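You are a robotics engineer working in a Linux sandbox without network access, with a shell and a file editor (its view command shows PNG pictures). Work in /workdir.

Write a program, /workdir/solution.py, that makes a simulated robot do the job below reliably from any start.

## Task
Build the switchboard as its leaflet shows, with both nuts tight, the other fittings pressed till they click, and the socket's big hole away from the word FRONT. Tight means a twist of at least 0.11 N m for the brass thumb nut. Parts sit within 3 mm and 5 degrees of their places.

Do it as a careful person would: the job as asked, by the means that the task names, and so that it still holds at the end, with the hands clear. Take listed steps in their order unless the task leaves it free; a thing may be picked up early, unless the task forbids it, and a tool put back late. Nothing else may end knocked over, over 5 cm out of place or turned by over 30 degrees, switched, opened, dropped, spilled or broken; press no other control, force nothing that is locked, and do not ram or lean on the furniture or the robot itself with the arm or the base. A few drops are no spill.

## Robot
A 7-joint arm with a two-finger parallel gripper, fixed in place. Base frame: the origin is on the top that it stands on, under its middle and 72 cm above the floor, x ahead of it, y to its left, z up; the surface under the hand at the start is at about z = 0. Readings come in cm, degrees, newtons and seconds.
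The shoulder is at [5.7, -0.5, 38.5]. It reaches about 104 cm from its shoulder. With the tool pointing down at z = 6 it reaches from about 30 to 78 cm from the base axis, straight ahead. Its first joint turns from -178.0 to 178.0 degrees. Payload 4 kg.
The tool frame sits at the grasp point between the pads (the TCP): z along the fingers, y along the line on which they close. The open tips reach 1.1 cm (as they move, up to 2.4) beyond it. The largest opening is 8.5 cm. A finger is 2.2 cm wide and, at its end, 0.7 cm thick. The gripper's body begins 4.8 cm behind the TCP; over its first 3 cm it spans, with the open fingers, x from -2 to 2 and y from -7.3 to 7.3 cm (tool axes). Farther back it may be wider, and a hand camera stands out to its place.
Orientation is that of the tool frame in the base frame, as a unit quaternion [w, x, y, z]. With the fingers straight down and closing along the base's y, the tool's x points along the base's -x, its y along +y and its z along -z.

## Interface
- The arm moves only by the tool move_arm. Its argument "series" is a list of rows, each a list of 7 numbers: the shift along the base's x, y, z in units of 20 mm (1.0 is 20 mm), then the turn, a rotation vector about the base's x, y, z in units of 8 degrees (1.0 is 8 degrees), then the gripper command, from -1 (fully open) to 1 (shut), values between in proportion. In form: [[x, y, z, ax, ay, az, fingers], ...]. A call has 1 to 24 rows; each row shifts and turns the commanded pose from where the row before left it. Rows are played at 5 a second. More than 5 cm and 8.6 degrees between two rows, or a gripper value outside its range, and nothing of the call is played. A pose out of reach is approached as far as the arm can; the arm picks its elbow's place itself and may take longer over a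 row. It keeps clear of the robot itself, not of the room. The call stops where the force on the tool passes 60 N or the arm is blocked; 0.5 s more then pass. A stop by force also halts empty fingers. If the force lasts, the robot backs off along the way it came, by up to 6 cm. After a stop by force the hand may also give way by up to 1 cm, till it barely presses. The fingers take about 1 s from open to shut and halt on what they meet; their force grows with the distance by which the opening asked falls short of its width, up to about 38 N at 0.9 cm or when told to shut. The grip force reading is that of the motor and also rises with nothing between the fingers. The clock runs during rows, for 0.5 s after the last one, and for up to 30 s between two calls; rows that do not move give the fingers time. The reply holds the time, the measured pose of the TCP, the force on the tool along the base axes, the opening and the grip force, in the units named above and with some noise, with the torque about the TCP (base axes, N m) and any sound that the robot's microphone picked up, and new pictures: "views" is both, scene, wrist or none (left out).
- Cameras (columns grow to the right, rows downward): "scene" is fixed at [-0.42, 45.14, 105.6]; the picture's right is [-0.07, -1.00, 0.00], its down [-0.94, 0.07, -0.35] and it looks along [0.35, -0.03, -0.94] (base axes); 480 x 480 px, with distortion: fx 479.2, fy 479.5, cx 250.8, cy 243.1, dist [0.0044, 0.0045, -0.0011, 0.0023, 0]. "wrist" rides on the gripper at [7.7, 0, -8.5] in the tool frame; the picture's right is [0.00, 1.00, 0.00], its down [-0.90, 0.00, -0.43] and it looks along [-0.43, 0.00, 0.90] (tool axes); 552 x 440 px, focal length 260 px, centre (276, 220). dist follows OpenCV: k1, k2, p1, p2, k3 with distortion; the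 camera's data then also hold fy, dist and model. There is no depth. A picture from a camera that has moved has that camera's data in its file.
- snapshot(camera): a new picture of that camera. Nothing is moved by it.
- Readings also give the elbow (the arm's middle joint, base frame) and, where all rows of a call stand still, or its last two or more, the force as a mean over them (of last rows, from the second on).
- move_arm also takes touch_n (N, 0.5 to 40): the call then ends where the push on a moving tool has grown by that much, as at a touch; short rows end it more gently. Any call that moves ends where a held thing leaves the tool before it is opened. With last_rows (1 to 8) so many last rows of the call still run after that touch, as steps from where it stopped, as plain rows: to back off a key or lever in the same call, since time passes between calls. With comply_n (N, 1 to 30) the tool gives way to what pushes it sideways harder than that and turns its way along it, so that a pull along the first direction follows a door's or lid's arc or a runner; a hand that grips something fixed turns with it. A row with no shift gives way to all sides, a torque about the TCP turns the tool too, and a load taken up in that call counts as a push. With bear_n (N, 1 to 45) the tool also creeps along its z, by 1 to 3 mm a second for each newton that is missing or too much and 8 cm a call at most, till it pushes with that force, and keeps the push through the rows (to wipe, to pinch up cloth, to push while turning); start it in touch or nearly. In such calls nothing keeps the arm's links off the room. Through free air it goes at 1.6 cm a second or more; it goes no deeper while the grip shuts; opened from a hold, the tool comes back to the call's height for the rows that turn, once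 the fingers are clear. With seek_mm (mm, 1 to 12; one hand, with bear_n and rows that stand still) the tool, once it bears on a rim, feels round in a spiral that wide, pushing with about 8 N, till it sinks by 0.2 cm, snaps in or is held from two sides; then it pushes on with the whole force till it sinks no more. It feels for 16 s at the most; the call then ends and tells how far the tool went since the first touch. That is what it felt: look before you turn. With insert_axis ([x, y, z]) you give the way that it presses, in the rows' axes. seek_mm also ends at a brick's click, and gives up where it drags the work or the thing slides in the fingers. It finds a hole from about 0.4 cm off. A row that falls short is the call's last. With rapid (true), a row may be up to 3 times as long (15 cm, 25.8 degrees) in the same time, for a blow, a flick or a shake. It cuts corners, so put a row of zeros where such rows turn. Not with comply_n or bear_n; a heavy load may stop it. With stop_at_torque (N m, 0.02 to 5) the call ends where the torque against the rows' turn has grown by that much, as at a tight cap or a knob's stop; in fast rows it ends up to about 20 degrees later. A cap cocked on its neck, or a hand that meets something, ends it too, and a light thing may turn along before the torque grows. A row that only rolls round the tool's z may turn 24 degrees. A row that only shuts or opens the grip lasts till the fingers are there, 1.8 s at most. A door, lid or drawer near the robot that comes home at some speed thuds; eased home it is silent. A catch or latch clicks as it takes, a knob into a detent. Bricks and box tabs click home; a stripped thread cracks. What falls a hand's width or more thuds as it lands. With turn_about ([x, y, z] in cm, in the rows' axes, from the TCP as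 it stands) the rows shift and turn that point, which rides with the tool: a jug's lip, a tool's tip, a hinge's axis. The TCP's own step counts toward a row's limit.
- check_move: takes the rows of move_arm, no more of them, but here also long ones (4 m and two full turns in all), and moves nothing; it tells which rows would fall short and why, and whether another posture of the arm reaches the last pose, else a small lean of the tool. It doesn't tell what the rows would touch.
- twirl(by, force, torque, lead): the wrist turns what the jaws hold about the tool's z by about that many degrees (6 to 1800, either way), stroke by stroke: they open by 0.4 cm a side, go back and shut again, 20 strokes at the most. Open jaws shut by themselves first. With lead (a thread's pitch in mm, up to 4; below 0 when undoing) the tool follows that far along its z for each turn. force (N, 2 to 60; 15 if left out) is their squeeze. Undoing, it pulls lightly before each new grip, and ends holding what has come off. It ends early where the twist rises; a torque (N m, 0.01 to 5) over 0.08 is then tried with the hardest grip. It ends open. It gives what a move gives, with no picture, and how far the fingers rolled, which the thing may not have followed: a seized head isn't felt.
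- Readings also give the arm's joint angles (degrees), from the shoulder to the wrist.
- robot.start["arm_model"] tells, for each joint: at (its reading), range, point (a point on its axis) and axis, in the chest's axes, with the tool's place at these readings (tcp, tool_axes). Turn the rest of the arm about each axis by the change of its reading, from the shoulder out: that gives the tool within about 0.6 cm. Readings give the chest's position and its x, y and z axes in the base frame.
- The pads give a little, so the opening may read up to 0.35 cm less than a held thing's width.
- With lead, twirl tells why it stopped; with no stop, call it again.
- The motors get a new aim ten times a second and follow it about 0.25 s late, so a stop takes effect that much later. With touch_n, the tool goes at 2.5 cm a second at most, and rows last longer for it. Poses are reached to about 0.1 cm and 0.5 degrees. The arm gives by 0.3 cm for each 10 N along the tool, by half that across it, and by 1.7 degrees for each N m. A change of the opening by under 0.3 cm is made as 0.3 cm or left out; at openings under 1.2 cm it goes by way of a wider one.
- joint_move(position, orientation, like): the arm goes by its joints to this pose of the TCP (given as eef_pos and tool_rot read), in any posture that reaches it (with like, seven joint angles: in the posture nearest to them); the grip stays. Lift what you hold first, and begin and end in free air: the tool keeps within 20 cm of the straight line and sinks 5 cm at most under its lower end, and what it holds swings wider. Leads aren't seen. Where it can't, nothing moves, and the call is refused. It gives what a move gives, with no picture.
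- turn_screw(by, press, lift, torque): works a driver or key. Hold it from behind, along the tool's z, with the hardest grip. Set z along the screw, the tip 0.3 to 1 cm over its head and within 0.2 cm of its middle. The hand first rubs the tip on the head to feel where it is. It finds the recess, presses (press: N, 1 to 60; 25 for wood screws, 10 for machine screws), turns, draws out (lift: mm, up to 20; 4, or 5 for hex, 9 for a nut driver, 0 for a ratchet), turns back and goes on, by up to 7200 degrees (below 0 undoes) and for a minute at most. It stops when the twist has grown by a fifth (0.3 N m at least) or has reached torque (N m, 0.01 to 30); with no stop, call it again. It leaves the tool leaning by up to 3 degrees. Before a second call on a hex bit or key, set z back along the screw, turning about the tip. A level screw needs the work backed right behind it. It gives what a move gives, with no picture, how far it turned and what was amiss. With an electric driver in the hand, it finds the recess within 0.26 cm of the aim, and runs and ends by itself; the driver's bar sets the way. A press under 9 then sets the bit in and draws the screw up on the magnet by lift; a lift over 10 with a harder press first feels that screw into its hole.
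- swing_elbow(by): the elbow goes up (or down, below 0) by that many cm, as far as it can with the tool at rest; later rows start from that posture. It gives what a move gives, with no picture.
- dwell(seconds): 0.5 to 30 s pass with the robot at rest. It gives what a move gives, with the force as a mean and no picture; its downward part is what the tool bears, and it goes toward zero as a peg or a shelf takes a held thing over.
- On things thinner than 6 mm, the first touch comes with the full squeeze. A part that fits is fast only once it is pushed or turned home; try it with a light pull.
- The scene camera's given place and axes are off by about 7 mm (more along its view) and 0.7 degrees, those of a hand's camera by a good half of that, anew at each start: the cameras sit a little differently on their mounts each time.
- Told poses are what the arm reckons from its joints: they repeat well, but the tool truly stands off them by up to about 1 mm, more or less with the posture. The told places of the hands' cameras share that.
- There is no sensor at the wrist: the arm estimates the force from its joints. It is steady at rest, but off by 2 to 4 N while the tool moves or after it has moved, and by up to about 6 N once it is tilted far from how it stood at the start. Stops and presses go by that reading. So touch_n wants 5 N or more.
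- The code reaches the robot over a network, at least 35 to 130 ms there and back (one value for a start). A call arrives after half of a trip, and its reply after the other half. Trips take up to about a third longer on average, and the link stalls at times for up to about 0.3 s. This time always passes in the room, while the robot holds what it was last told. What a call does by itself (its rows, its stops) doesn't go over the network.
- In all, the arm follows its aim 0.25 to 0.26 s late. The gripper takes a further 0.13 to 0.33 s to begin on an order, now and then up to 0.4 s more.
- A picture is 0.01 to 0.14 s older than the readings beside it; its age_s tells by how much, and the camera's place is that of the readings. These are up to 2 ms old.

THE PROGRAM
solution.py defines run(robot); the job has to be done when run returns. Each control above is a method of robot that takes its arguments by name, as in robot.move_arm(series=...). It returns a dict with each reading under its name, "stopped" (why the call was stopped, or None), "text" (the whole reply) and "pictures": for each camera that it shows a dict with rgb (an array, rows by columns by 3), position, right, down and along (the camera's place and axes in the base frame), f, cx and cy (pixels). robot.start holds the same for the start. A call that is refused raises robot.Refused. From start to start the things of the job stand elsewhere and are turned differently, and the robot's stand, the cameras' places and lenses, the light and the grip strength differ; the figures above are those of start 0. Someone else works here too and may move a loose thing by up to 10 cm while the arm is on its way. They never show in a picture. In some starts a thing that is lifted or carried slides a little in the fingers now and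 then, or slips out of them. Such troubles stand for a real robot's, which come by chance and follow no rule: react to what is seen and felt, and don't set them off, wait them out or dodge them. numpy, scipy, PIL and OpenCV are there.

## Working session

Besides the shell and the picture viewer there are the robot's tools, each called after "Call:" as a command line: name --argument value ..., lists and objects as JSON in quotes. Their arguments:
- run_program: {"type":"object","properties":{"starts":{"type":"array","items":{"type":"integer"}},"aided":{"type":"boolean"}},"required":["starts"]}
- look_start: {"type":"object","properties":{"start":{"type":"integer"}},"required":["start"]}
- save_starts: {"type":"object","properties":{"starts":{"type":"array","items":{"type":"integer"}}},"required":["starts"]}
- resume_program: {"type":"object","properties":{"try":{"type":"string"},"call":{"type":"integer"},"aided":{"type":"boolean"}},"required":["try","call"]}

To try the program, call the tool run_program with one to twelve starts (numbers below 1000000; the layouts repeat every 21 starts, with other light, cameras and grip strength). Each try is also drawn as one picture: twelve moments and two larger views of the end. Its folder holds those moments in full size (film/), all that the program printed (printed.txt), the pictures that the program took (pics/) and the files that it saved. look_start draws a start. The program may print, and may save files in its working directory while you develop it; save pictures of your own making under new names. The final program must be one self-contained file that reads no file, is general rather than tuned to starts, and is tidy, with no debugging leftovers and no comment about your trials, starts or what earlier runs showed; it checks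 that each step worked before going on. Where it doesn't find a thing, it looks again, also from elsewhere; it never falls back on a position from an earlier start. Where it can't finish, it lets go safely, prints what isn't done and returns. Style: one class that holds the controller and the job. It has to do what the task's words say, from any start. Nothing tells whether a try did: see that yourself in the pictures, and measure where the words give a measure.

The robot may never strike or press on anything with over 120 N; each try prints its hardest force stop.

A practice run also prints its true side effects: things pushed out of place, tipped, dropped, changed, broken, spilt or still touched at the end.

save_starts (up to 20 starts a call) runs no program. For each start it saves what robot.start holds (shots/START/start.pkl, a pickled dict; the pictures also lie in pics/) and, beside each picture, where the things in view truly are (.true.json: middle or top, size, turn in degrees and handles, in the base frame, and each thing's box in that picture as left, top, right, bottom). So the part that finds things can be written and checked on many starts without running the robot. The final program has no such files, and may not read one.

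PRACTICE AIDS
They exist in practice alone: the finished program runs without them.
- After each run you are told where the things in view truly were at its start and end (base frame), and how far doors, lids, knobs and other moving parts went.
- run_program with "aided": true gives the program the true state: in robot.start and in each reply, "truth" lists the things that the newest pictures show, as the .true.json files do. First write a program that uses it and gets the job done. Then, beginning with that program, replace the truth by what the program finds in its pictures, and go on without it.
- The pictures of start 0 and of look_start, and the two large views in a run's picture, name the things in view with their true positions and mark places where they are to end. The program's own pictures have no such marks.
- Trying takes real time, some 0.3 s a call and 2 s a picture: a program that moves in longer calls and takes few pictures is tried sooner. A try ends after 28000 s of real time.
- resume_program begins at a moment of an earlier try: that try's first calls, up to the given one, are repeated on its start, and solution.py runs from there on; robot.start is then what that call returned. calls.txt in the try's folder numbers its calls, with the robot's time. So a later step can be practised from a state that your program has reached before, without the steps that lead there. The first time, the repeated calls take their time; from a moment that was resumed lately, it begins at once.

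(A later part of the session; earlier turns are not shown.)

```bash
cd /workdir && cat src/c_robot.py src/f_plan.py
```

```text
# ---------------------------------------------------------------------------------------------
# The arm and the hand

SHOULDER = np.array([6., 0., 38.48])
UPPER_ARM, FOREARM, HAND = 42.08, 31.44, 30.95
OPEN = 8.53
CAMERA = np.array([7.7, 0., -8.5])
STAND = np.array([(-20., -12., 5.8), (11.3, 20.3, 8.8)])
JOINT_AXES = (Z, Y, -Z, Y, -Z, Y, -Z)
JOINT_COMFORT = np.array([(-125, -8, -110, 0, -112, -28, -168), (125, 122, 110, 146, 112, 116, 168)])
LINK_LENGTHS = (0, UPPER_ARM, 0, FOREARM, 0, HAND, 0)


def tip_reach(opening):
    """How far the finger tips lie beyond the tool frame."""
    return np.sqrt(5.75 ** 2 - (3.7 - (OPEN - opening) / 2) ** 2) - 3.3


def tool_axes(heading, pitch=0.):
    """The hand with its camera side towards a heading, its fingers lifted that way by the pitch."""
    return turn(Z * heading) @ turn(-Y * pitch) @ np.diag([1., -1., -1.])


def finger_pieces(opening):
    """Half thickness and outline (y, z in the tool frame) of a finger's pad, its back and its links."""
    y, z = opening / 2, tip_reach(opening)
    return [(1.1, [(y, z), (y + .7, z), (y + .7, z - 3.75), (y, z - 3.75)]),
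            (.8, [(y + .7, z - .4), (y + 1.3, z - 1.2), (y + 1.4, z - 3.4), (y + 2.9, z - 4.5), (y + .2, z - 4.5)]),
            (1.5, [(y + .2, z - 4.1), (y + 3.1, z - 4.6), (max(y + 3.1, 6.), -6.), (6.8, -8.5), (.7, -7.7)])]


def hand_balls(opening):
    """Balls (x, y, z, radius in the tool frame) that cover the hand; the first twelve are the fingers' ends."""
    y, z = opening / 2, tip_reach(opening)
    finger = [(.6, y + .35, z - .5, .5), (.4, y + .65, z - 1.6, .75), (.4, y + .65, z - 2.9, .75),
              (.4, y + 1.7, z - 5.4, 1.4), (.4, 5.3, -7.3, 1.6)]
    return np.array([(i * x, j * y, z, radius) for x, y, z, radius in finger for i in (-1, 1) for j in (-1, 1)]
                    + [(0, 0, -z, 3.8) for z in (9, 12, 15)] + [(0, 0, -z, 4.7) for z in (19, 23, 27, HAND)]
                    + [(8.3, 0, -9.7, 2.5)] + [(5.5, y, -15.5, 2.5) for y in (-3, 0, 3)])


def carried(tools, points):
    """Where points of the tool frame are for each of several poses."""
    return points @ tools[:, :3, :3].transpose(0, 2, 1) + tools[:, None, :3, 3]


def table_room(tools, opening):
    """How high the hand, but for the fingers' ends, stays over the table."""
    balls = hand_balls(opening)[12:]
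    return (carried(tools, balls[:, :3])[..., 2] - balls[:, 3]).min(1)


def polar(tools):
    """Poses as the wrist's azimuth and radius, the tool's height, its lean (two angles) and its twist."""
    wrist = tools[:, :3, 3] - HAND * tools[:, :3, 2] - SHOULDER
    azimuth = bearing(wrist.T)
    local = turns(np.outer(-azimuth, Z)) @ tools[:, :3, :3] @ tool_axes(0)
    twist = np.degrees(np.arctan2(local[:, 1, 0] - local[:, 0, 1], local[:, 0, 0] + local[:, 1, 1]))
    lean = Rotation.from_matrix(local @ turns(np.outer(-twist, Z))).as_rotvec(degrees=True)
    return np.c_[azimuth, norm(wrist[:, :2], axis=1), tools[:, 2, 3], lean[:, :2], twist]


def from_polar(rows):
    around = turns(np.outer(rows[:, 0], Z))
    tools = np.tile(np.eye(4), (len(rows), 1, 1))
    tools[:, :3, :3] = around @ turns(rows[:, 3:6] * [1, 1, 0]) @ turns(np.outer(rows[:, 5], Z)) @ tool_axes(0)
    tools[:, :3, 3] = SHOULDER + around[:, :, 0] * rows[:, 1:2] + HAND * tools[:, :3, 2]
    tools[:, 2, 3] = rows[:, 2]
    return tools


def forearm(tools):
    """The places of the wrist and of the raised elbow."""
    wrist = tools[:, :3, 3] - HAND * tools[:, :3, 2]
    distance = norm(wrist - SHOULDER, axis=1, keepdims=True)
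    line = (wrist - SHOULDER) / distance
    up = Z - line * line[:, 2:]
    along = np.clip((UPPER_ARM ** 2 - FOREARM ** 2 + distance ** 2) / 2 / distance, 0, UPPER_ARM)
    return wrist, SHOULDER + along * line + np.sqrt(UPPER_ARM ** 2 - along ** 2) * up / norm(up, axis=1, keepdims=True)


def droop(tools):
    """How far the hand bends down from the line of the raised forearm, in the arm's plane."""
    wrist, elbow = forearm(tools)
    side = np.cross(Z, wrist - SHOULDER)
    sine = (np.cross(wrist - elbow, tools[:, :3, 2]) * side).sum(1) / norm(side, axis=1) / FOREARM
    return np.degrees(np.arcsin(np.clip(sine, -1, 1)))


def strain(tools):
    """How awkward poses are for the arm: 0 is easy, 50 and more is out of reach."""
    wrist, elbow = forearm(tools)
    distance = norm(wrist - SHOULDER, axis=1)
    bend = np.degrees(np.arccos(np.clip(((wrist - elbow) * tools[:, :3, 2]).sum(1) / FOREARM, -1, 1)))
    azimuth, radius, *_, twist = polar(tools).T
    ahead = ((elbow - SHOULDER) * (wrist - SHOULDER))[:, :2].sum(1) / radius
    nearest = np.hypot(radius, np.maximum(np.abs(wrist[:, 2] + 1.5 - SHOULDER[2]) - 1.5, 0))
    slack = np.array([(nearest - 24.7) / 2, 72.6 - distance, (radius - 17) / 3, ahead / 3, (108 - bend) / 8,
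                      (droop(tools) + 20) / 6, (101 - np.abs(azimuth)) / 2, (160 - np.abs(twist)) / 15])
    return (np.maximum(3 - slack, 0) + 50 * (slack < 0)).sum(0) + np.abs(twist) / 60


def links(joints):
    """The places and axes of the joints at some angles, and the pose of the arm's end."""
    frame, places, axes = pose(position=SHOULDER), [], []
    for angle, axis, length in zip(joints, JOINT_AXES, LINK_LENGTHS):
        places.append(frame[:3, 3])
        axes.append(frame[:3, :3] @ axis)
        frame = frame @ pose(turn(axis * angle)) @ pose(position=Z * length)
    return np.array(places), np.array(axes), frame


def postures(joints, path):
    """The joints' angles and places along a path, for an arm that follows it by the smallest steps."""
    angles, spots = [], []
    for goal in path @ inv(path[0]) @ links(joints)[2]:
        for _ in range(2):
            places, axes, end = links(joints)
            slope = np.c_[np.cross(axes, end[:3, 3] - places) / 100, axes]
            miss = np.r_[np.degrees((goal - end)[:3, 3] / 100), turn_between(end, goal)]
            joints = joints + slope @ np.linalg.solve(slope.T @ slope + 1e-5 * np.eye(6), miss)
        angles.append(joints)
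        spots.append(places)
    return np.array(angles), np.array(spots)


def difference(start, end):
    """The distance and the angle between two poses."""
    return norm(end[:3, 3] - start[:3, 3]), norm(turn_between(start, end))


def within(start, end, distance, angle):
    return bool((np.array(difference(start, end)) <= (distance, angle)).all())


def trace(corners):
    """Poses, a row apart, along straight lines between corners in polar terms."""
    rows = [corners[:1]]
    for start, end in zip(corners, corners[1:]):
        azimuth, radius, height, *lean, twist = end - start
        sweep = np.radians(azimuth) * (max(start[1], end[1]) + norm(start[3:5]) / 2)
        count = max((norm([sweep, radius, 1.5 * height]) + norm(lean) * .3) / 4.4, norm([*lean, azimuth + twist]) / 8)
        rows.append(np.linspace(start, end, int(np.ceil(count)) + 1)[1:])
    return from_polar(np.vstack(rows))

# ---------------------------------------------------------------------------------------------
# The room for the hand. For each of some heights, a map tells over which cells of the table a
# camera has looked through to bare wood; above such a ray nothing stands.

CELL, MAP_CENTRE, MAP_RADIUS = .5, np.array([30., 5.]), 100
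HEIGHTS = np.array([0, 1, 2, 3, 4.5, 6, 8, 10, 12, 15, 18, 22, 27, 70])


def blank_map():
    """What is taken for granted: near the robot, nothing is higher than a leaflet."""
    cells = np.dstack(np.meshgrid(*[np.arange(-MAP_RADIUS, MAP_RADIUS + CELL / 2, CELL)] * 2)) + MAP_CENTRE
    free = np.zeros((len(HEIGHTS) - 1, *cells.shape[:2]), np.uint8)
    free[-1] = norm(cells - SHOULDER[:2], axis=2) < 60
    return free


def cell_of(points):
    return (points[..., :2] - MAP_CENTRE + MAP_RADIUS) / CELL


def carve(free, picture, things):
    """Adds to the map what a picture shows; known things count as table, as they are avoided by their shapes."""
    bare = (cv2.blur(FOREIGN[picture.tone], (3, 3)) < .5) | ~unexplained(picture, things, 3)
    _, (view,) = plan_view([picture], [bare & picture.clear], MAP_CENTRE, MAP_RADIUS, 0, CELL)
    view = cv2.medianBlur((view > .5).astype(np.uint8), 3)
    _, labels, stats, _ = cv2.connectedComponentsWithStats(cv2.erode(view, np.ones((5, 5), np.uint8)))
    large = (stats[:, cv2.CC_STAT_AREA] > 120 / CELL ** 2)[labels] & (labels > 0)
    view &= cv2.dilate(large.astype(np.uint8), np.ones((9, 9), np.uint8))
    eye = picture.camera[:3, 3]
    for index in np.flatnonzero(HEIGHTS[:-1] < eye[2] - 5):
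        scale = 1 - HEIGHTS[index] / eye[2]
        free[index:] |= cv2.warpAffine(view, np.c_[np.eye(2) * scale, cell_of(eye) * (1 - scale)], view.shape)


def distances_of(free):
    """For each cell and height, the distance to the nearest cell that may rise above that height."""
    return np.dstack([cv2.distanceTransform(layer, cv2.DIST_L2, 5) * CELL - CELL / 2 for layer in free])


def room_at(points, distances, things):
    """The distance from each point to the nearest obstacle of the map or known thing."""
    cells = np.clip(np.rint(cell_of(points)).astype(int), 0, len(distances) - 1)
    above = np.maximum(points[..., 2:] - HEIGHTS[1:], 0).astype(np.float32)
    beside = distances[cells[..., 1], cells[..., 0]]
    room = np.sqrt((beside * beside + above * above).min(-1))
    for thing in things:
        shape = thing.shape
        near = norm(points - middle_of(thing), axis=-1) < norm(shape.size) / 2 + 8
        local = apply(inv(thing.pose), points[near])
        boxes = zip(shape.low, shape.high) if thing.kind == 'base' else [(shape.low.min(0), shape.high.max(0))]
        for low, high in boxes:
            room[near] = np.minimum(room[near], norm(local - np.clip(local, low, high), axis=1))
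    return room


def part_balls(part, hold):
    """Small balls, in the tool frame, on the outline of a part that is held."""
    shape = part.shape
    spans = [np.linspace(-size / 2, size / 2, 2 + int(size / 4)) for size in shape.size]
    points = apply(hold, np.array(list(product(*spans))) + shape.middle)
    return np.c_[points, np.full(len(points), .2)]


def stand_room(points):
    """The distance from each point to the plate of the robot's stand, less the margin that the robot keeps."""
    outside = np.maximum(STAND[0] - points, points - STAND[1])
    return norm(np.maximum(outside, 0), axis=-1) + np.minimum(outside.max(-1), 0) - 1.4


def clearance(tools, opening, distances, things, load=np.zeros((0, 4))):
    """For each pose, the least distance of the hand, its load and the forearm from anything but the table."""
    balls = np.vstack([hand_balls(opening), load])
    wrist, elbow = forearm(tools)
    points = np.hstack([carried(tools, balls[:, :3]), *[(wrist + (elbow - wrist) * k)[:, None] for k in (.2, .4, .6)]])
    radii = np.r_[balls[:, 3], 4.7, 4.7, 4.7]
    return np.minimum(room_at(points, distances, things) - radii, 3 * (stand_room(points) - radii)).min(1)


def posture_cost(joints, path, distances):
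    """The cost of what the arm's joints do along a path; 50 and more means that it twists up or touches something."""
    angles, places = postures(joints, path)
    elbows = np.array([places[:, 2] + (places[:, 4] - places[:, 2]) * k for k in (0, .25, .5)])
    room = np.minimum(room_at(elbows, distances, []), elbows[..., 2]).min(0) - 6
    excess = np.maximum(np.minimum(JOINT_COMFORT[0], joints - 4) - angles, angles - np.maximum(JOINT_COMFORT[1], joints + 4))
    return (squeeze_cost(room - min(room[0] - 1, 0), 3).max() + 60 * (excess > 0).any()
            + np.maximum(excess[:, [0, 2, 4, 5, 6]] + 12, 0).max())


def squeeze_cost(room, comfort=1.5):
    """The cost of coming this near to something; 50 and more means touching it."""
    return 6 * np.maximum(comfort - room, 0) + np.maximum(-room, 0) * 60 + 50 * (room < 0)


# ---------------------------------------------------------------------------------------------
# The leaflet, and the ways to take each part

LEAFLET = [('terminal', 0), ('grid', 0), ('nut', -STUD_X), ('nut', STUD_X),
           ('rocker', -4 * SLOT), ('rocker', -3 * SLOT), ('rocker', -2 * SLOT), ('regulator', -.5 * SLOT),
           ('indicator', SLOT), ('socket', 2.5 * SLOT), ('charger', 4 * SLOT), ('cover', 0), ('knob', -.5 * SLOT)]


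def handling(seat, mouth, hover, floor, spins, grips, lean=16, presser=0.):
    """How a part is fitted.

    seat, mouth, hover: the heights of its underside when home, when it meets the rim of its place and
    when it is lined up; floor: how far over its underside the finger tips have to stay; spins: the turns
    that leave it the same; grips: (closing axis, point between the pads, width), the first being the one
    it is fitted with; lean: how far the hand may then lean; presser: the opening that presses it home.
    """
    return SimpleNamespace(**locals())


def module_handling(slots, spins, presser=0.):
    grips = [(Y, (.25, 0, 3.), 4.5), (X, (0, 0, 3.), slots * (SLOT - .05))] + [(Z, (0, 0, 1.85), 3.7)] * (presser == 0)
    return handling(GRID_TOP - BODY, GRID_TOP, 9.5, 2.45, spins, grips, presser=presser)


ONE_WAY, TWO_WAYS, ANY_WAY = (0,), (0, 180), tuple(range(0, 360, 30))
HANDLING = {
    'terminal': handling(FLOOR, FLOOR + .7, 8.2, .7, TWO_WAYS,
                         [(X, (0, 0, 1.25), 5.4), (Y, (0, 0, 1.), 2.2), (Z, (0, 0, .75), 1.5)], lean=8),
    'grid': handling(RIM, STUD_TOP, 8.6, .08, ONE_WAY, [(X, (SLOT, 0, .68), SLOT + .24), (Y, (0, 0, .68), 5.5)]),
    'nut': handling(STUD_TOP - .55, STUD_TOP, 8.5, .12, ANY_WAY, [(Y, (0, 0, .75), 2.08)]),
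    **{kind: module_handling(1, TWO_WAYS) for kind in NARROW},
    'regulator': module_handling(2, TWO_WAYS, presser=2.),
    'socket': module_handling(2, ONE_WAY),
    'cover': handling(GRID_TOP, FACE_TOP, 9.8, .2, TWO_WAYS,
                      [(Y, (0, 0, 1.), 5.8), (Y, (0, 2.62, 1.), .56)], lean=8, presser=4.75),
    'knob': handling(FACE_TOP, 8.9, 10., .4, ANY_WAY, [(Y, (0, 0, 1.15), 2.8)]),
}
PITCHES = (0, 8, -8, 16, -16, 24, -24, 33, -33, 42, -42, 50, -50, 58, -58, 66, -66)
STAND_OFF = 7.


def family_of(kind):
    """The kinds that look like this one unless their faces show."""
    return next((family for family in (('rocker', 'indicator'), WIDE) if kind in family), (kind,))


def rests_of(kind):
    """The tilts in which a part may be set down, with the quarter turns that they lack to upright."""
    side = 87 if kind in NARROW + WIDE else 90
    lying = [((side, 0, 0), 1), ((-side, 0, 0), 1), ((0, side, 0), 1), ((0, -side, 0), 1), ((180, 0, 0), 2)]
    return [(UPRIGHT, 0)] + lying * (kind not in LONG)


def opening_for(width, skew=0):
    return min(OPEN, width + 1.6 + abs(skew) / 15)


def grasp_pose(point, closing, width, pitch, floor):
    """The tool's pose with a point between its pads and no corner of the finger tips under a floor."""
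    down = closing * closing[2] - Z
    along = turn(closing * pitch) @ down / norm(down)
    across = np.cross(closing, along)
    rise, sine, cosine = max(point[2] - floor, .05), abs(across[2]), abs(along[2])
    inset = min(1.1, .5 * rise / (sine + 1e-9))
    depth = min(.8, (rise - inset * sine) / cosine)
    tips = point + along * depth + across * np.sign(across[2]) * (1.1 - inset)
    return pose(np.c_[across, closing, along], tips - along * tip_reach(width))


def grasps_of(part):
    """The ways to take a part as it lies.

    hold is its pose in the tool frame once gripped; final tells whether it can be fitted so.
    """
    way, grasps = HANDLING[part.kind], []
    skews = (0,) if part.kind in ROUND + LONG else (0, 12, -12)
    for spin, (index, (axis, anchor, width)), sign in product(way.spins, enumerate(way.grips), (1, -1)):
        frame = part.pose @ level(0, 0, 0, spin)
        point, closing = apply(frame, anchor), frame[:3, :3] @ axis * sign
        if abs(closing[2]) > .45 or (part.kind in ROUND and sign < 0):
            continue
        lowest = max(apply(frame, part.shape.corners)[:, 2].min(), 0)
        for pitch in PITCHES:
            final = index == 0 and frame[2, 2] > .9 and abs(pitch) <= way.lean
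            if final:
                tool = frame @ grasp_pose(np.array(anchor), axis * sign, width, pitch, way.floor)
            else:
                tool = grasp_pose(point, closing, width, pitch, lowest + .12)
            hold = inv(tool) @ frame
            for skew in skews[:1 if final else 3]:
                skewed = level(*point, skew) @ level(*-point) @ tool if skew else tool
                grasps.append(SimpleNamespace(tool=skewed, hold=hold, width=width, final=final, pitch=pitch, skew=skew,
                                              opening=opening_for(width, skew)))
    return grasps


def backed_off(tool, distance=STAND_OFF):
    return shifted(tool, -distance * tool[:3, 2])


def rest_costs(kind, holds, opening):
    """For each hold and each tilt of rests_of, the cost of setting a part down so."""
    costs = []
    for tilt, quarters in rests_of(kind):
        tools = resting(kind, tilt) @ inv(holds)
        lean = np.degrees(np.arccos(np.clip(-tools[:, 2, 2], -1, 1)))
        possible = (np.abs(tools[:, 2, 1]) < .2) & (lean < 73) & (table_room(tools, opening) > .6)
        costs.append(np.where(possible, 100 * (1 + quarters) + lean ** 2 / 250, np.inf))
    return np.array(costs).T
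```

```bash
cd /workdir && sed -n 1,360p src/g_job.py
```

```text
# ---------------------------------------------------------------------------------------------
# The controller and the job

ATTEMPTS = 8
ASSEMBLY_SPREAD = (.3, .3, .06, .05, .05, .6)
HOLD_SPREAD = (.15, .06, .2, .4, 3., .6)


class SwitchboardBuilder:
    """Surveys the table, then fetches, lines up and fits the parts in the leaflet's order.

    A step that goes wrong raises a RuntimeError; the hand is then freed and the step begun again.
    """

    def __init__(self, robot):
        self.robot = robot
        self.reply = robot.start
        self.aim = self.tool = self.measured_pose()
        self.opening = OPEN
        self.lens, self.wood = np.eye(4), None
        self.free = blank_map()
        self.distances = distances_of(self.free)
        self.base = self.grid = self.held = self.grasp = self.lost = None
        self.loose, self.hints, self.decoys, self.blocks = [], [], [], []
        self.refused = np.zeros((0, 4, 4))
        self.steps = list(LEAFLET)
        self.module_widths = []
        self.clicked = False

    # ----- Talking to the robot

    def measured_pose(self):
        w, x, y, z = self.reply['tool_rot']
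        return pose(Rotation.from_quat([x, y, z, w]).as_matrix(), self.reply['eef_pos'])

    def call(self, control, **arguments):
        """Runs a control, and notes where the tool is, what was heard and whether the part is still held."""
        self.reply = getattr(self.robot, control)(**arguments)
        self.tool = self.measured_pose()
        text = self.reply['text']
        self.clicked |= any(line.startswith('heard') and ('snap' in line or 'click' in line) for line in text.split('\n'))
        if self.reply['stopped'] or 'out of reach' in text or control != 'move_arm' or 'bear_n' in arguments:
            self.aim = self.tool
        if self.held:
            self.held.pose = self.tool @ self.grasp.hold
            if self.reply['grip_width'] < .5 * self.grasp.width or 'left the tool' in (self.reply['stopped'] or ''):
                self.lost, self.held = self.held, None
                raise RuntimeError(f'the {self.lost.kind} slipped out of the fingers')
        return not self.reply['stopped'] and 'out of reach' not in text

    def rows_to(self, path, step=4.9, angle=8.5):
        rows, start = [], self.aim
        fingers = float(np.clip(1 - 2 * self.opening / OPEN, -1, 1))
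        for end, length in zip(path, np.broadcast_to(step, len(path))):
            shift, rotation = end[:3, 3] - start[:3, 3], turn_between(start, end)
            count = int(np.ceil(max(norm(shift) / length, norm(rotation) / angle, 1e-6)))
            rows += [[*(shift / count / 2).tolist(), *(rotation / count / 8).tolist(), fingers]] * count
            start = end
        return rows

    def move(self, path, step=4.9, rest=0, look=False, **guards):
        """Moves the tool along some poses and rests for some rows; tells whether it got to the end."""
        rows = self.rows_to([*path, *[path[-1]] * (3 if look else rest)], step if np.isscalar(step) else
                            [*step, *[1] * (3 if look else rest)])
        self.aim = path[-1]
        for first in range(0, len(rows), 24):
            views = {'views': 'wrist'} if look and first + 24 >= len(rows) else {}
            if not self.call('move_arm', series=rows[first:first + 24], **views, **guards):
                return False
        return True

    def set_fingers(self, opening):
        self.opening = opening
        self.move([self.aim], rest=2)

    def settle(self, goal):
        """Brings the tool's measured pose, not just its aim, to a goal."""
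        self.move([goal], step=1.2, rest=2)
        if not within(self.tool, shifted(goal, Z * (self.tool - goal)[2, 3]), .03, .2):
            self.move([goal @ inv(self.tool) @ self.aim], step=1.2, rest=2)

    def picture(self):
        """The picture of the last call, or else a new one."""
        if 'wrist' not in self.reply.get('pictures', {}):
            self.move([self.aim], look=True)
        return develop(self.reply['pictures']['wrist'], self.tool, self.reply['grip_width'], self.lens, self.wood)

    def in_reach(self, path):
        picked = np.unique(np.linspace(0, len(path) - 1, 22).round().astype(int))
        rows = self.rows_to([path[index] for index in picked], 99, 179)
        return 'every row is in reach' in self.robot.check_move(series=rows)['text']

    # ----- Getting about

    def assembly(self):
        return [member for root in (self.base, self.grid) if root for member in [root, *root.riders]]

    def scenery(self, but=None):
        return [thing for thing in self.assembly() + self.loose if thing is not but]

    def room(self, tools, opening, but=None, load=np.zeros((0, 4))):
        return clearance(tools, opening, self.distances, self.scenery(but) + self.blocks, load)

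    def room_on(self, path):
        """The room along a path for the hand as it is now, with the table counted in."""
        load = part_balls(self.held, self.grasp.hold) if self.held else np.zeros((0, 4))
        opening = self.grasp.width if self.held else max(self.opening, self.reply['grip_width'])
        lowest = np.minimum(table_room(path, opening), carried(path, load[:, :3])[..., 2].min(1, initial=99))
        return np.minimum(self.room(path, opening, load=load), np.minimum(lowest, path[:, 2, 3] - 2) + .5)

    def effort(self, tools):
        """The strain of some poses, raised near those that have turned out to be out of reach."""
        apart = norm((tools[:, None] - self.refused) * [1.6, 1.6, 1.6, .25], axis=(2, 3))
        return strain(tools) + 80 * np.exp(-apart).sum(1)

    def whereabouts(self):
        """The aim in polar terms, with the twist counted as far round as the joints have gone."""
        here, joints = polar(self.aim[None])[0], self.reply['joint angles']
        here[5] += 360 * round((joints[4] + joints[6] - here[5]) / 360)
        return here

    def routes(self, goal):
        """The best ways to a pose in polar terms, with the room along them: up, perhaps inwards, over and down."""
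        ends = np.array([self.whereabouts(), goal])
        pulls = [np.outer(which, pull) for which in ((1, 0), (0, 1), (1, 1))
                 for pull in ((0, -10), (0, -22), (9, -14), (-9, -14), (0, 8))]
        highest, options, routes = ends[:, 2].max(), [], []
        for floor, rise, pair in product((0, highest), (0, 3, 7, 13, 24), [np.zeros((2, 2)), *pulls]):
            tops = ends.copy()
            tops[:, 2] = np.minimum(np.maximum(ends[:, 2], floor) + rise, max(highest, 36))
            corners = np.array([ends[0], tops[0], *(tops + np.c_[pair, np.zeros((2, 4))]), tops[1], ends[1]])
            options.append((norm(np.diff(corners[:, :3], axis=0), axis=1).sum() / 4, corners))
        for length, corners in sorted(options, key=lambda option: option[0]):
            if len(routes) > 2 and length > routes[0][0] + 4:
                break
            path = trace(corners)
            room = self.room_on(path)
            away = norm(path[:, None, :3, 3] - path[[0, -1], :3, 3], axis=2)
            lack = np.minimum((room[[0, -1]] + .25 * away).min(1), 2.5) - room
            cost = length + 10 * (np.maximum(lack, 0) ** 2).sum() + 100 * (strain(path[1:]) >= 50).sum()
            routes = sorted(routes + [(cost, path, room)], key=lambda route: route[0])
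        return [route[1:] for route in routes[:12] if route[0] < routes[0][0] + 40]

    def raise_elbow(self):
        """Brings the elbow back up when it has drifted aside, unless that would straighten the wrist."""
        sunk = forearm(self.aim[None])[1][0, 2] - self.reply['elbow'][2]
        if sunk > 2 and droop(self.aim[None])[0] > 15 and self.reply['joint angles'][5] > 0:
            self.call('swing_elbow', by=40)

    def unwind(self):
        """Lifts the hand to where the wrist is nearly straight, and there puts the arm into its plain posture."""
        here = self.whereabouts()
        azimuth = np.clip(here[0], -85, 85)
        self.move(self.routes(np.array([azimuth, 28, 31, 0, -29, here[5]]))[0][0])
        x, y, z, w = Rotation.from_matrix(self.aim[:3, :3]).as_quat()
        with suppress(self.robot.Refused):
            self.call('joint_move', position=self.aim[:3, 3].tolist(), orientation=[w, x, y, z],
                      like=[float(angle) for angle in (azimuth, 8, 0, 128, 0, 15, wrap(here[5]))])

    def travel(self, goal, then=(), look=False):
        """Goes round the obstacles to a pose from which some further poses are in reach; tells whether there is a way."""
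        self.raise_elbow()
        routes = self.routes(polar(goal[None])[0])
        costs = []
        for path, _ in routes:
            if min(costs, default=np.inf) > len(costs) or len(costs) < 3:
                costs.append(posture_cost(self.reply['joint angles'], np.array([*path, *then]), self.distances))
        for index in np.argsort(costs + np.arange(len(costs)))[:3]:
            path, room = routes[index]
            if costs[index] < 50 and self.in_reach([*path, *then]):
                if not self.move(path, np.where(room < 1.5, 2.5, 4.9), look=look):
                    raise RuntimeError('the arm was stopped on its way')
                return True
        self.refused = np.array([*self.refused, [goal, *then][bool(then)]])
        _, _, swivel, _, roll, bend, _ = self.reply['joint angles']
        if len(self.refused) % 3 == 0 and (max(abs(swivel), abs(roll)) > 50 or bend < -10):
            self.unwind()
            self.refused = self.refused[:-3]
        return False

    def look_from(self, eye, point, heading=None):
        """Takes a picture of a point from as near to an eye's place, and to a heading, as there is room."""
        tools, costs = [], []
        inward = (SHOULDER - point) * [1, 1, 0] / norm((SHOULDER - point)[:2])
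        for turned, pitch, rise, pull in product(range(0, 360, 30), (0, 20, 40, 60), (0, 7, 15), (0, 8, 18, 30, -10)):
            axes = tool_axes(turned, pitch)
            place = eye + Z * rise + inward * pull
            ray = (point - place) @ axes
            if ray[2] > 0 and -.55 < ray[0] / ray[2] < .1 and abs(ray[1]) < .6 * ray[2]:
                tools.append(pose(axes, place - axes @ CAMERA))
                costs.append(rise + 1.5 * abs(pull) + (0 if heading is None else abs(wrap(turned - heading)) / 8))
        tools = np.array(tools)
        costs += (squeeze_cost(np.minimum(self.room(tools, OPEN), tools[:, 2, 3] - 9), 3)
                  + norm((polar(tools) - self.whereabouts())[:, 3:], axis=1) / 40)
        self.opening = OPEN
        for _ in range(8):
            if self.travel(tools[(costs + self.effort(tools)).argmin()], look=True):
                return self.picture()
        raise RuntimeError('a view is out of reach')

    # ----- Finding the parts

    def survey(self):
        """Looks over the table from an outer and an inner arc, measures the base and lists the parts."""
        scene = self.robot.start['pictures']['scene']
        middle = bearing(scene['position'] - scene['along'] * scene['position'][2] / scene['along'][2] - SHOULDER)
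        azimuths = np.linspace(max(middle - 62, -92), min(middle + 54, 92), 4)
        if self.whereabouts()[0] > azimuths.mean():
            azimuths = azimuths[::-1]
        self.move([shifted(self.aim, Z * max(0, 33 - self.aim[2, 3]))])
        pictures = []
        for radius, height, pitch, arc in ((47, 44, 33, azimuths), (36, 41, 5, azimuths[::-1])):
            for azimuth in arc:
                axes = tool_axes(azimuth, pitch)
                eye = SHOULDER * [1, 1, 0] + turn(Z * azimuth) @ [radius, 0, height]
                goal = polar(pose(axes, eye - axes @ CAMERA)[None])[0]
                self.move(trace(np.array([self.whereabouts(), goal])), look=True)
                pictures.append(self.picture())
        self.wood = table_tone(np.vstack([tones_of(picture.rgb)[::2, ::2] for picture in pictures]))
        pictures = [develop(picture.shot, picture.tool, picture.opening, self.lens, self.wood) for picture in pictures]
        long_parts = []
        for kind in LONG:
            long_parts += filter(None, [find_long(kind, pictures, long_parts, SHOULDER + 20 * X, 62)])
        long_parts = [part for part in long_parts if part.trust > LIKELY / 2]
        if not long_parts or long_parts[0].kind != 'base':
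            raise RuntimeError('the base is not in sight')
        self.base, *self.loose = long_parts
        self.calibrate(pictures, (5, 4, 3, 2))
        self.update_map(pictures)
        pictures += self.study_base()
        self.calibrate(pictures, (4, 3, 2, 2))
        self.take_stock(pictures[:8], SHOULDER, 95)

    def calibrate(self, pictures, reaches):
        """Finds how the camera sits on the hand, from the edges of the long parts."""
        self.lens = fit_edges(pictures, self.scenery(), ON_TABLE, reaches=reaches, lens=self.lens)
        for picture in pictures:
            mount(picture, self.lens)

    def update_map(self, pictures):
        for picture in pictures:
            carve(self.free, picture, self.scenery())
        self.distances = distances_of(self.free)

    def study_base(self):
        """Looks at the base from both sides, and turns its frame so that FRONT is at the front."""
        pictures = []
        for attempt in range(3):
            frame = self.base.pose
            ends = sorted((1, -1), key=lambda end: -self.aim[:3, 0] @ frame[:3, 0] * end)
            for end, side in zip(ends, (1, -1) if attempt % 2 else (-1, 1)):
                eye = apply(frame, [5 * end, (7 + 2 * attempt) * side, 23])
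                pictures.append(self.look_from(eye, middle_of(self.base), bearing(frame[:3, 0] * end)))
            self.follow_assembly(pictures[-2:])
            front, back = np.nan_to_num([lettering(pictures, self.base, side) for side in (-1, 1)], nan=.17)
            if abs(front - back) > .1:
                if back > front:
                    self.base.pose = self.base.pose @ level(0, 0, 0, 180)
                return pictures
        raise RuntimeError('the word FRONT is not in sight')

    def missing(self, kind):
        """How many parts of a kind's family are still needed but not found."""
        family = family_of(kind)
        return sum(step[0] in family for step in self.steps) - sum(part.kind in family for part in self.loose)

    def on_table(self, point):
        """Whether bare table has been seen next to a point that the arm can get to."""
        column, row = np.rint(cell_of(point)).astype(int)
        return abs(bearing(point - SHOULDER)) < 110 and self.free[0, max(row - 9, 0):row + 10, max(column - 9, 0):column + 10].sum() > 40

    def take_stock(self, pictures, centre, radius, tumbled=False):
        """Adds the missing parts that some pictures show near a place; doubtful ones are kept as hints."""
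        found = [find_long(kind, pictures, self.scenery(), centre, min(radius, 60))
                 for kind in LONG[1:] if self.missing(kind) > 0]
        kinds = [kind for kind in HANDLING if kind not in LONG and self.missing(kind) > 0]
        if kinds:
            self.update_map(pictures)
            masks = [unexplained(picture, self.scenery()) for picture in pictures]
            found += [identify(pictures, masks, self.scenery(), spot, kinds, tumbled)
                      for spot in find_spots(pictures, masks, centre, radius) if self.on_table(spot)]
        for part in sorted(filter(None, found), key=lambda part: -part.trust):
            if not stands_at(self.loose, part) and (part.trust > SURE or not stands_at(self.decoys, part)):
                if part.trust > LIKELY and self.missing(part.kind) > 0:
                    self.loose.append(part)
                elif part.trust > 0:
                    self.hints.append(part)
        self.update_map(pictures)

    def forget(self, part):
        self.loose = [other for other in self.loose if other is not part]

    def candidates(self, kind):
        """The loose parts that may be of a kind, likeliest and nearest first."""
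        parts = [part for part in self.loose if part.kind == kind or (part.kind in family_of(kind) and part.pose[2, 2] < .9)]
        return sorted(parts, key=lambda part: (part.kind != kind, part.pose[2, 2] < .9,
                                               norm(middle_of(part) - self.aim[:3, 3])))

    def search(self, kind):
        """Looks for a part where it was lost, then at doubtful spots, then all over the table."""
        family = family_of(kind)
        if self.missing(kind) <= 0:
            self.hints = [part for part in self.loose if part.kind in family] + self.hints
            self.loose = [part for part in self.loose if part.kind not in family]
        leads = [*filter(None, [self.lost]), *[hint for hint in self.hints if hint.kind in family][:3]]
        self.lost, self.hints = None, [hint for hint in self.hints if hint.kind not in family]
        places = [middle_of(part) * [1, 1, 0] for part in leads]
        middle, first = bearing(middle_of(self.base) - SHOULDER), [*places, self.aim[:3, 3]][0]
        sweep = [SHOULDER * [1, 1, 0] + turn(Z * azimuth) @ X * radius
                 for radius, spacing in ((24, 40), (50, 26), (75, 20))
                 for azimuth in np.arange(middle - 80, middle + 81, spacing) if abs(azimuth) < 102]
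        missing = self.missing(kind)
        for place in places + sorted(filter(self.on_table, sweep), key=lambda place: norm(place - first)):
            across = turn(Z * bearing(place - SHOULDER)) @ Y
            pictures = [self.look_from(place + 28 * Z + side * across, place) for side in (-7, 7)]
            self.follow_assembly(pictures)
            self.take_stock(pictures, place, 24, tumbled=True)
            if self.missing(kind) < missing and self.candidates(kind):
                return
        if not self.candidates(kind):
            raise RuntimeError(f'the {kind} is not in sight')

    def recognise(self, part):
        """Measures a part from close by; if it isn't there any more, looks round it and returns None."""
        pictures, others = [self.picture()], self.scenery(but=part)
        masks = [unexplained(pictures[0], others)]
        self.forget(part)
        seen = new_thing(part.kind, part.pose)
        fit_edges(pictures, [seen], ON_TABLE, others, reaches=(7, 4, 3, 2))
        appraise(pictures, masks, seen)
        if part.kind in LONG:
            seen.trust = seen.agreement + min(seen.quality, .6) - seen.crowding
        else:
            rival = identify(pictures, masks, others, middle_of(part), family_of(part.kind), bool(seen.trust < LIKELY))
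            if rival and (seen.trust < LIKELY or merit(rival) > merit(seen) * 1.03 or rival.kind != seen.kind):
                seen = rival
        if seen.trust > LIKELY - .2 * (part.kind == 'nut'):
            self.loose.append(seen)
            return seen
        self.decoys.append(part)
        missing = self.missing(part.kind)
        self.take_stock(pictures, middle_of(part), 14)
        self.lost = part if self.missing(part.kind) == missing else None
        return None

    def follow_assembly(self, pictures):
        """Measures the base and the grid anew, as they slide a little under the work; tells whether they are there."""
        roots = [root for root in (self.base, self.grid) if root]
        before = [root.pose for root in roots]
        fit_edges(pictures, roots, ASSEMBLY_SPREAD, [self.held] if self.held else [], reaches=(5, 3, 2))
        there = max(root.agreement for root in roots) > .35
        for root, old in zip(roots, before):
            new = level(*root.pose[:2, 3], RIM * (root is self.grid), bearing(root.pose[:3, 0])) if there else old
            move_thing(root, new @ inv(root.pose))
        return there

    # ----- Taking and setting down

    def seats(self, kind, x, hold):
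```

```bash
cd /workdir && sed -n 361,700p src/g_job.py
```

```text
        """The tool's poses that put a part, held so, home."""
        carrier = self.base if kind in ('terminal', 'grid', 'nut') else self.grid
        home = carrier.pose @ level(x, 0, HANDLING[kind].seat - carrier.pose[2, 3])
        return np.array([home @ level(0, 0, 0, spin) for spin in (ANY_WAY if kind in ROUND else ONE_WAY)]) @ inv(hold)

    def seat_costs(self, kind, seats, opening):
        way = HANDLING[kind]
        high = level(0, 0, way.hover - way.seat + 2) @ seats
        return (np.maximum(self.effort(seats), strain(high))
                + squeeze_cost(clearance(seats, opening, self.distances, []), 2))

    def plan_grasp(self, part, x):
        """The best way to take a part: so that it can be fitted, else so that it can be set down better."""
        grasps = grasps_of(part)
        tools = np.array([grasp.tool for grasp in grasps])
        holds = np.array([grasp.hold for grasp in grasps])
        starts = np.array([backed_off(tool) for tool in tools])
        costs = np.maximum(self.effort(tools), strain(starts))
        costs[(costs >= 50) | (table_room(tools, OPEN) < .6)] = np.inf
        costs += ([grasp.pitch ** 2 / 250 + abs(grasp.skew) for grasp in grasps]
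                  + norm((polar(starts) - self.whereabouts())[:, 3:], axis=1) / 30)
        onward = rest_costs(part.kind, holds, OPEN).min(1)
        for index in np.flatnonzero(costs < np.inf):
            grasp = grasps[index]
            if grasp.final:
                cost = self.seat_costs(part.kind, self.seats(part.kind, x, grasp.hold), grasp.opening).min()
                grasp.final = cost < 50
                onward[index] = cost if grasp.final else onward[index]
        costs += onward
        best = None
        for index in np.argsort(costs)[:150]:
            if costs[index] == np.inf or (best and costs[index] >= best.cost):
                break
            grasp = grasps[index]
            approach = np.array([backed_off(grasp.tool, gap) for gap in (0, 2, 4.5, STAND_OFF)])
            room = self.room(approach, grasp.opening, part).min()
            grasp.cost = costs[index] + squeeze_cost(room) + 150 * (room < -.2)
            if not best or grasp.cost < best.cost:
                best = grasp
        return best

    def fetch(self, kind, x):
        """Ends with a part of a kind held so that it can be fitted."""
        for _ in range(24):
            if self.lost or not self.candidates(kind):
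                self.search(kind)
            part = self.candidates(kind)[0]
            grasp = self.plan_grasp(part, x)
            if not grasp:
                raise RuntimeError(f'the {kind} is out of reach')
            self.opening = grasp.opening
            if not self.travel(backed_off(grasp.tool), then=[grasp.tool], look=True):
                continue
            part = self.recognise(part)
            if not any(part is other for other in self.candidates(kind)):
                continue
            grasp = self.plan_grasp(part, x)
            near = grasp and within(self.aim, backed_off(grasp.tool), 3.5, 25)
            if near and self.in_reach([backed_off(grasp.tool, 5), grasp.tool]) and self.take(part, grasp):
                if grasp.final:
                    return
                self.set_down(x)
        raise RuntimeError(f'the {kind} could not be taken')

    def take(self, part, grasp):
        """Closes the fingers on a part and lifts it; tells whether they hold what was expected."""
        self.opening = grasp.opening
        self.move([backed_off(grasp.tool, 5)], step=2.5)
        if not self.move([grasp.tool], step=.5, touch_n=10) and not within(self.tool, grasp.tool, .3, 3):
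            raise RuntimeError(f'the fingers met something on the way to the {part.kind}')
        self.set_fingers(0)
        width = self.reply['grip_width']
        across = (part.kind == 'regulator' and grasp.final and self.module_widths
                  and width > np.median(self.module_widths) + .055)
        if across or not -.4 < width - grasp.width < .25:
            part.pose = part.pose @ level(0, 0, 0, 90 * bool(across))
            self.let_go(grasp.opening)
            return False
        if part.kind in NARROW and grasp.final:
            self.module_widths.append(width)
        error = inv(self.tool) @ grasp.tool
        grasp.hold = shifted(grasp.hold, error[:3, 3] * [1, 0, 1])
        self.forget(part)
        self.held, self.grasp = part, grasp
        raised = shifted(self.aim, .8 * Z)
        self.move([raised, backed_off(raised, 2.5 / max(-raised[2, 2], .6))], step=1.5)
        return True

    def let_go(self, opening):
        """Opens the fingers and draws them back."""
        self.held = None
        self.set_fingers(opening)
        self.move([shifted(backed_off(self.aim, 4), 1.5 * Z)], step=2)

    def plan_set_down(self, x):
        """Where to set the held part down: on bare table, upright if it can be, and so that it is easy to take again."""
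        part, hold, opening = self.held, self.grasp.hold, opening_for(self.grasp.width)
        spots = np.array([SHOULDER * [1, 1, 0] + turn(Z * azimuth) @ X * radius
                          for radius in range(30, 68, 5) for azimuth in range(-90, 91, 5)])
        room = room_at(spots + 2 * Z, self.distances, self.scenery() + self.blocks)
        costs = (norm(spots - middle_of(part), axis=1) + norm(spots - middle_of(self.base), axis=1)) / 12
        costs += 3 * np.maximum(9 - room, 0)
        chosen = [index for index in np.argsort(costs) if room[index] > 3.5][:60 if part.kind in LONG else 25]
        rest_cost = rest_costs(part.kind, hold[None], opening)[0]
        tilt, quarters = rests_of(part.kind)[rest_cost.argmin()]
        frames = np.array([level(*spots[index], yaw) @ resting(part.kind, tilt)
                           for index in chosen for yaw in range(0, 360, 20)])
        tools = frames @ inv(hold)
        starts = np.array([backed_off(tool, 5) for tool in tools])
        room = np.minimum(self.room(tools, opening, load=part_balls(part, hold)), self.room(starts, opening))
        costs = (np.repeat(costs[chosen], 18) + np.maximum(self.effort(tools), strain(starts)) + squeeze_cost(room, 2.5)
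                 + norm((polar(tools) - self.whereabouts())[:, 3:], axis=1) / 40)
        options = []
        for index in np.argsort(costs)[:12]:
            onward = self.plan_grasp(new_thing(part.kind, frames[index]), x)
            options.append((costs[index] + (onward.cost if onward else 999), index))
            if onward and onward.cost < 100 * quarters + 20 + 12 * (quarters > 0):
                break
        return tools[min(options)[1]]

    def set_down(self, x):
        """Sets the held part down on the table, and notes where it stands."""
        part = self.held
        for _ in range(12):
            place = self.plan_set_down(x)
            if not self.travel(shifted(place, 2.5 * Z), then=[place, backed_off(place, 5)]):
                continue
            self.move([shifted(place, -.1 * Z)], step=.4, touch_n=7)
            if (self.tool - place)[2, 3] < 1.2:
                part.pose = place @ self.grasp.hold
                self.loose.append(part)
                self.let_go(opening_for(self.grasp.width))
                return
            self.blocks.append(new_thing('socket', level(*middle_of(part)[:2])))
            self.move([shifted(self.aim, 3 * Z)], step=1.5)
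        raise RuntimeError(f'there is no place to set the {part.kind} down')

    # ----- Fitting

    def measure_hold(self, picture):
        """Measures how the part sits in the fingers; tells whether it could."""
        guesses = []
        for slide, pitch in product((0, .4, .9), (0, 9, -9)):
            pivot = self.tool @ pose(position=Z * (tip_reach(self.grasp.width) - .4))
            guess = new_thing(self.held.kind, pivot @ pose(turn(Y * pitch), Z * slide) @ inv(pivot) @ self.held.pose)
            fit_edges([picture], [guess], HOLD_SPREAD, axes=self.tool[:3, :3], reaches=(5, 3, 2))
            guesses.append(guess)
            if guesses[0].agreement > .55:
                break
        best = max(guesses, key=lambda guess: guess.agreement + .08 * (guess is guesses[0]))
        self.held.pose, self.grasp.hold = best.pose, inv(self.tool) @ best.pose
        return best.agreement > .2

    def line_up(self, kind, x):
        """Brings the held part over its place, by what the camera shows of both; returns the tool's pose at home."""
        way = HANDLING[kind]
        lift = Z * (way.hover - way.seat)
        seats = self.seats(kind, x, self.grasp.hold)
        for _ in seats:
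            seat = seats[(self.seat_costs(kind, seats, self.grasp.opening)
                          + np.abs(polar(seats)[:, 5] - self.whereabouts()[5]) / 40).argmin()]
            if self.travel(shifted(seat, lift), then=[seat], look=True):
                break
        else:
            raise RuntimeError(f'the place of the {kind} is out of reach')
        for _ in range(4):
            picture = self.picture()
            if not self.measure_hold(picture):
                raise RuntimeError(f'the {kind} has shifted in the fingers')
            if not self.follow_assembly([picture]):
                self.find_assembly(picture)
            seats = self.seats(kind, x, self.grasp.hold)
            seat = min(seats, key=lambda seat: difference(seat, self.tool)[1])
            if -seat[2, 2] < np.cos(np.radians(way.lean + 14)):
                raise RuntimeError(f'the {kind} has turned in the fingers')
            if within(self.tool, shifted(seat, lift), .5, 2.5):
                return seat
            if within(self.tool, shifted(seat, lift), 2, 30):
                self.move([shifted(seat, lift)], step=1.2, look=True)
            elif not self.travel(shifted(seat, lift), then=[seat], look=True):
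                break
        raise RuntimeError(f'the {kind} could not be lined up')

    def find_assembly(self, picture):
        """Finds the base after it has been moved, and carries over what is on it."""
        self.move([shifted(self.aim, 14 * Z)], look=True)
        pictures, before = [self.picture()], self.base.pose
        guesses = [new_thing('base', before @ level(x, y, 0, yaw))
                   for x, y, yaw in product(range(-8, 9, 8), range(-8, 9, 8), range(-30, 31, 5))]
        masks = [unexplained(pictures[0], [self.held] if self.held else [])]
        best = max((match(pictures, masks, guesses[k:k + 13], 5)[0] for k in range(0, len(guesses), 13)),
                   key=lambda guess: guess.score)
        for root in filter(None, (self.base, self.grid)):
            move_thing(root, best.pose @ inv(before))
        if not (self.follow_assembly(pictures) and self.follow_assembly(pictures)):
            raise RuntimeError('the base is not where it was')

    def insert(self, kind, seat):
        """Lowers the part into its place, feeling for it if it meets the rim."""
        way = HANDLING[kind]
        gap = way.mouth - way.seat
        above = shifted(seat, Z * (gap + .35))
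        if kind == 'terminal':
            self.move([shifted(seat, Z * (self.tool - seat)[2, 3])], step=1.2)
            if not self.move([above], step=.5, touch_n=10):
                raise RuntimeError('something is in the way of the terminal block')
        self.settle(above)
        self.move([shifted(self.aim, -Z * (gap + .5))], step=.25, touch_n=7)
        if (self.tool - seat)[2, 3] > gap - .2:
            self.move([self.aim], rest=2, bear_n=10, seek_mm=3, insert_axis=[0, 0, -1])
        if (self.tool - seat)[2, 3] > gap - .2:
            self.move([shifted(self.aim, Z * (way.hover - way.mouth))], step=.8)
            return False
        return True

    def push(self, force, depth):
        """Pushes down till the force is there, then eases off."""
        start = self.aim
        self.move([shifted(start, -Z * depth)], step=.15, touch_n=force)
        reached = self.tool
        self.move([shifted(reached, Z * .05)], rest=1)
        return reached

    def press_home(self, kind, seat):
        """Presses a part till it clicks: first in the grip, then with the finger tips on top of it."""
        way, part = HANDLING[kind], self.held
        if not self.clicked:
            self.push(20, (self.tool - seat)[2, 3] + 1.3)
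        home = seat @ self.grasp.hold
        self.let_go(self.grasp.width + 1.2)
        part.pose = home
        top = part.shape.size[2] if kind != 'regulator' else 3.6
        axes = seat[:3, :3]
        contact = pose(axes, apply(home, Z * (top + 1.1 * abs(axes[2, 0]))) - axes[:, 2] * tip_reach(way.presser))
        for force in (30, 40):
            if self.clicked:
                return True
            self.opening = way.presser
            self.move([shifted(contact, Z * 3.4)], rest=4)
            self.move([shifted(contact, -Z * .1)], step=.4, touch_n=6)
            self.push(force, (self.tool - contact)[2, 3] + 2)
            self.move([shifted(contact, Z * 4)], step=1.5)
        return self.clicked

    def tighten(self, seat):
        """Lets the nut sit on its stud, and twirls it down till it is tight."""
        middle = apply(self.tool @ self.grasp.hold, [0, 0, 0])
        self.held = None
        self.set_fingers(self.grasp.width + .9)
        axes = tool_axes(bearing(seat[:3, 0]))
        self.settle(pose(axes, middle + Z * (.2 + tip_reach(self.grasp.width))))
        for _ in range(5):
            self.call('twirl', by=1800, force=15, lead=.7, torque=.2)
            if self.reply['stopped']:
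                break
        tight = 'rose to the torque' in (self.reply['stopped'] or '')
        sunk = middle[2] + .2 + tip_reach(self.grasp.width) - self.tool[2, 3]
        self.let_go(self.grasp.width + 1.2)
        return tight and sunk > .2

    def fit(self, kind, x):
        """Fits the held part and adds it to the assembly."""
        part = self.held
        self.clicked = False
        for _ in range(3):
            seat = self.line_up(kind, x)
            if self.insert(kind, seat):
                break
        else:
            raise RuntimeError(f'the {kind} does not go in')
        if kind == 'grid':
            if (self.tool - seat)[2, 3] > .3:
                raise RuntimeError('the grid does not go down')
            self.let_go(self.grasp.width + 1.2)
            self.grid = part
            part.pose = self.base.pose @ level(0, 0, RIM)
            return
        if not (self.tighten(seat) if kind == 'nut' else self.press_home(kind, seat)):
            self.lost = part
            raise RuntimeError(f'the {kind} is not fast')
        if kind == 'nut':
            part.pose = self.base.pose @ level(x, 0, GRID_TOP)
        (self.base if kind in ('terminal', 'nut') else self.grid).riders.append(part)

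    # ----- The job

    def free_hand(self, x=0):
        """Lifts the hand out of whatever it was doing, and sets down what it holds."""
        if self.aim[2, 3] < 13:
            self.move([shifted(backed_off(self.aim, 0 if self.held else 3), 3 * Z)], step=.5, touch_n=25)
        if self.held:
            self.set_down(x)

    def complete(self, kind, x):
        """Fetches and fits one part, beginning again after each setback."""
        for attempt in range(ATTEMPTS):
            if attempt % 3 == 0:
                self.refused = self.refused[:0]
            try:
                if attempt:
                    self.free_hand(x)
                self.fetch(kind, x)
                self.fit(kind, x)
                return
            except (RuntimeError, self.robot.Refused) as error:
                print(f'Setback: {error}.')
        raise RuntimeError(f'the {kind} could not be fitted')

    def withdraw(self):
        """Leaves the hand empty and clear of the work."""
        try:
            self.free_hand()
        except (RuntimeError, self.robot.Refused) as error:
            print(f'Setback: {error}.')
        if self.held:
            self.held = None
            self.move([shifted(self.aim, -Z * self.aim[2, 3])], step=.5, touch_n=7)
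            self.let_go(opening_for(self.grasp.width))
        azimuth = np.clip(self.whereabouts()[0], -80, 80)
        for place in from_polar(np.array([[azimuth, radius, 28, 0, 0, 0] for radius in (42, 36, 50)])):
            if self.travel(place):
                return

    def build(self):
        try:
            self.survey()
            while self.steps:
                self.complete(*self.steps[0])
                self.steps.pop(0)
            print('The switchboard is built.')
        except (RuntimeError, self.robot.Refused) as error:
            print(f'Stopped, as {error}. Not fitted: {", ".join(kind for kind, _ in self.steps)}.')
        self.withdraw()


def run(robot):
    SwitchboardBuilder(robot).build()
```

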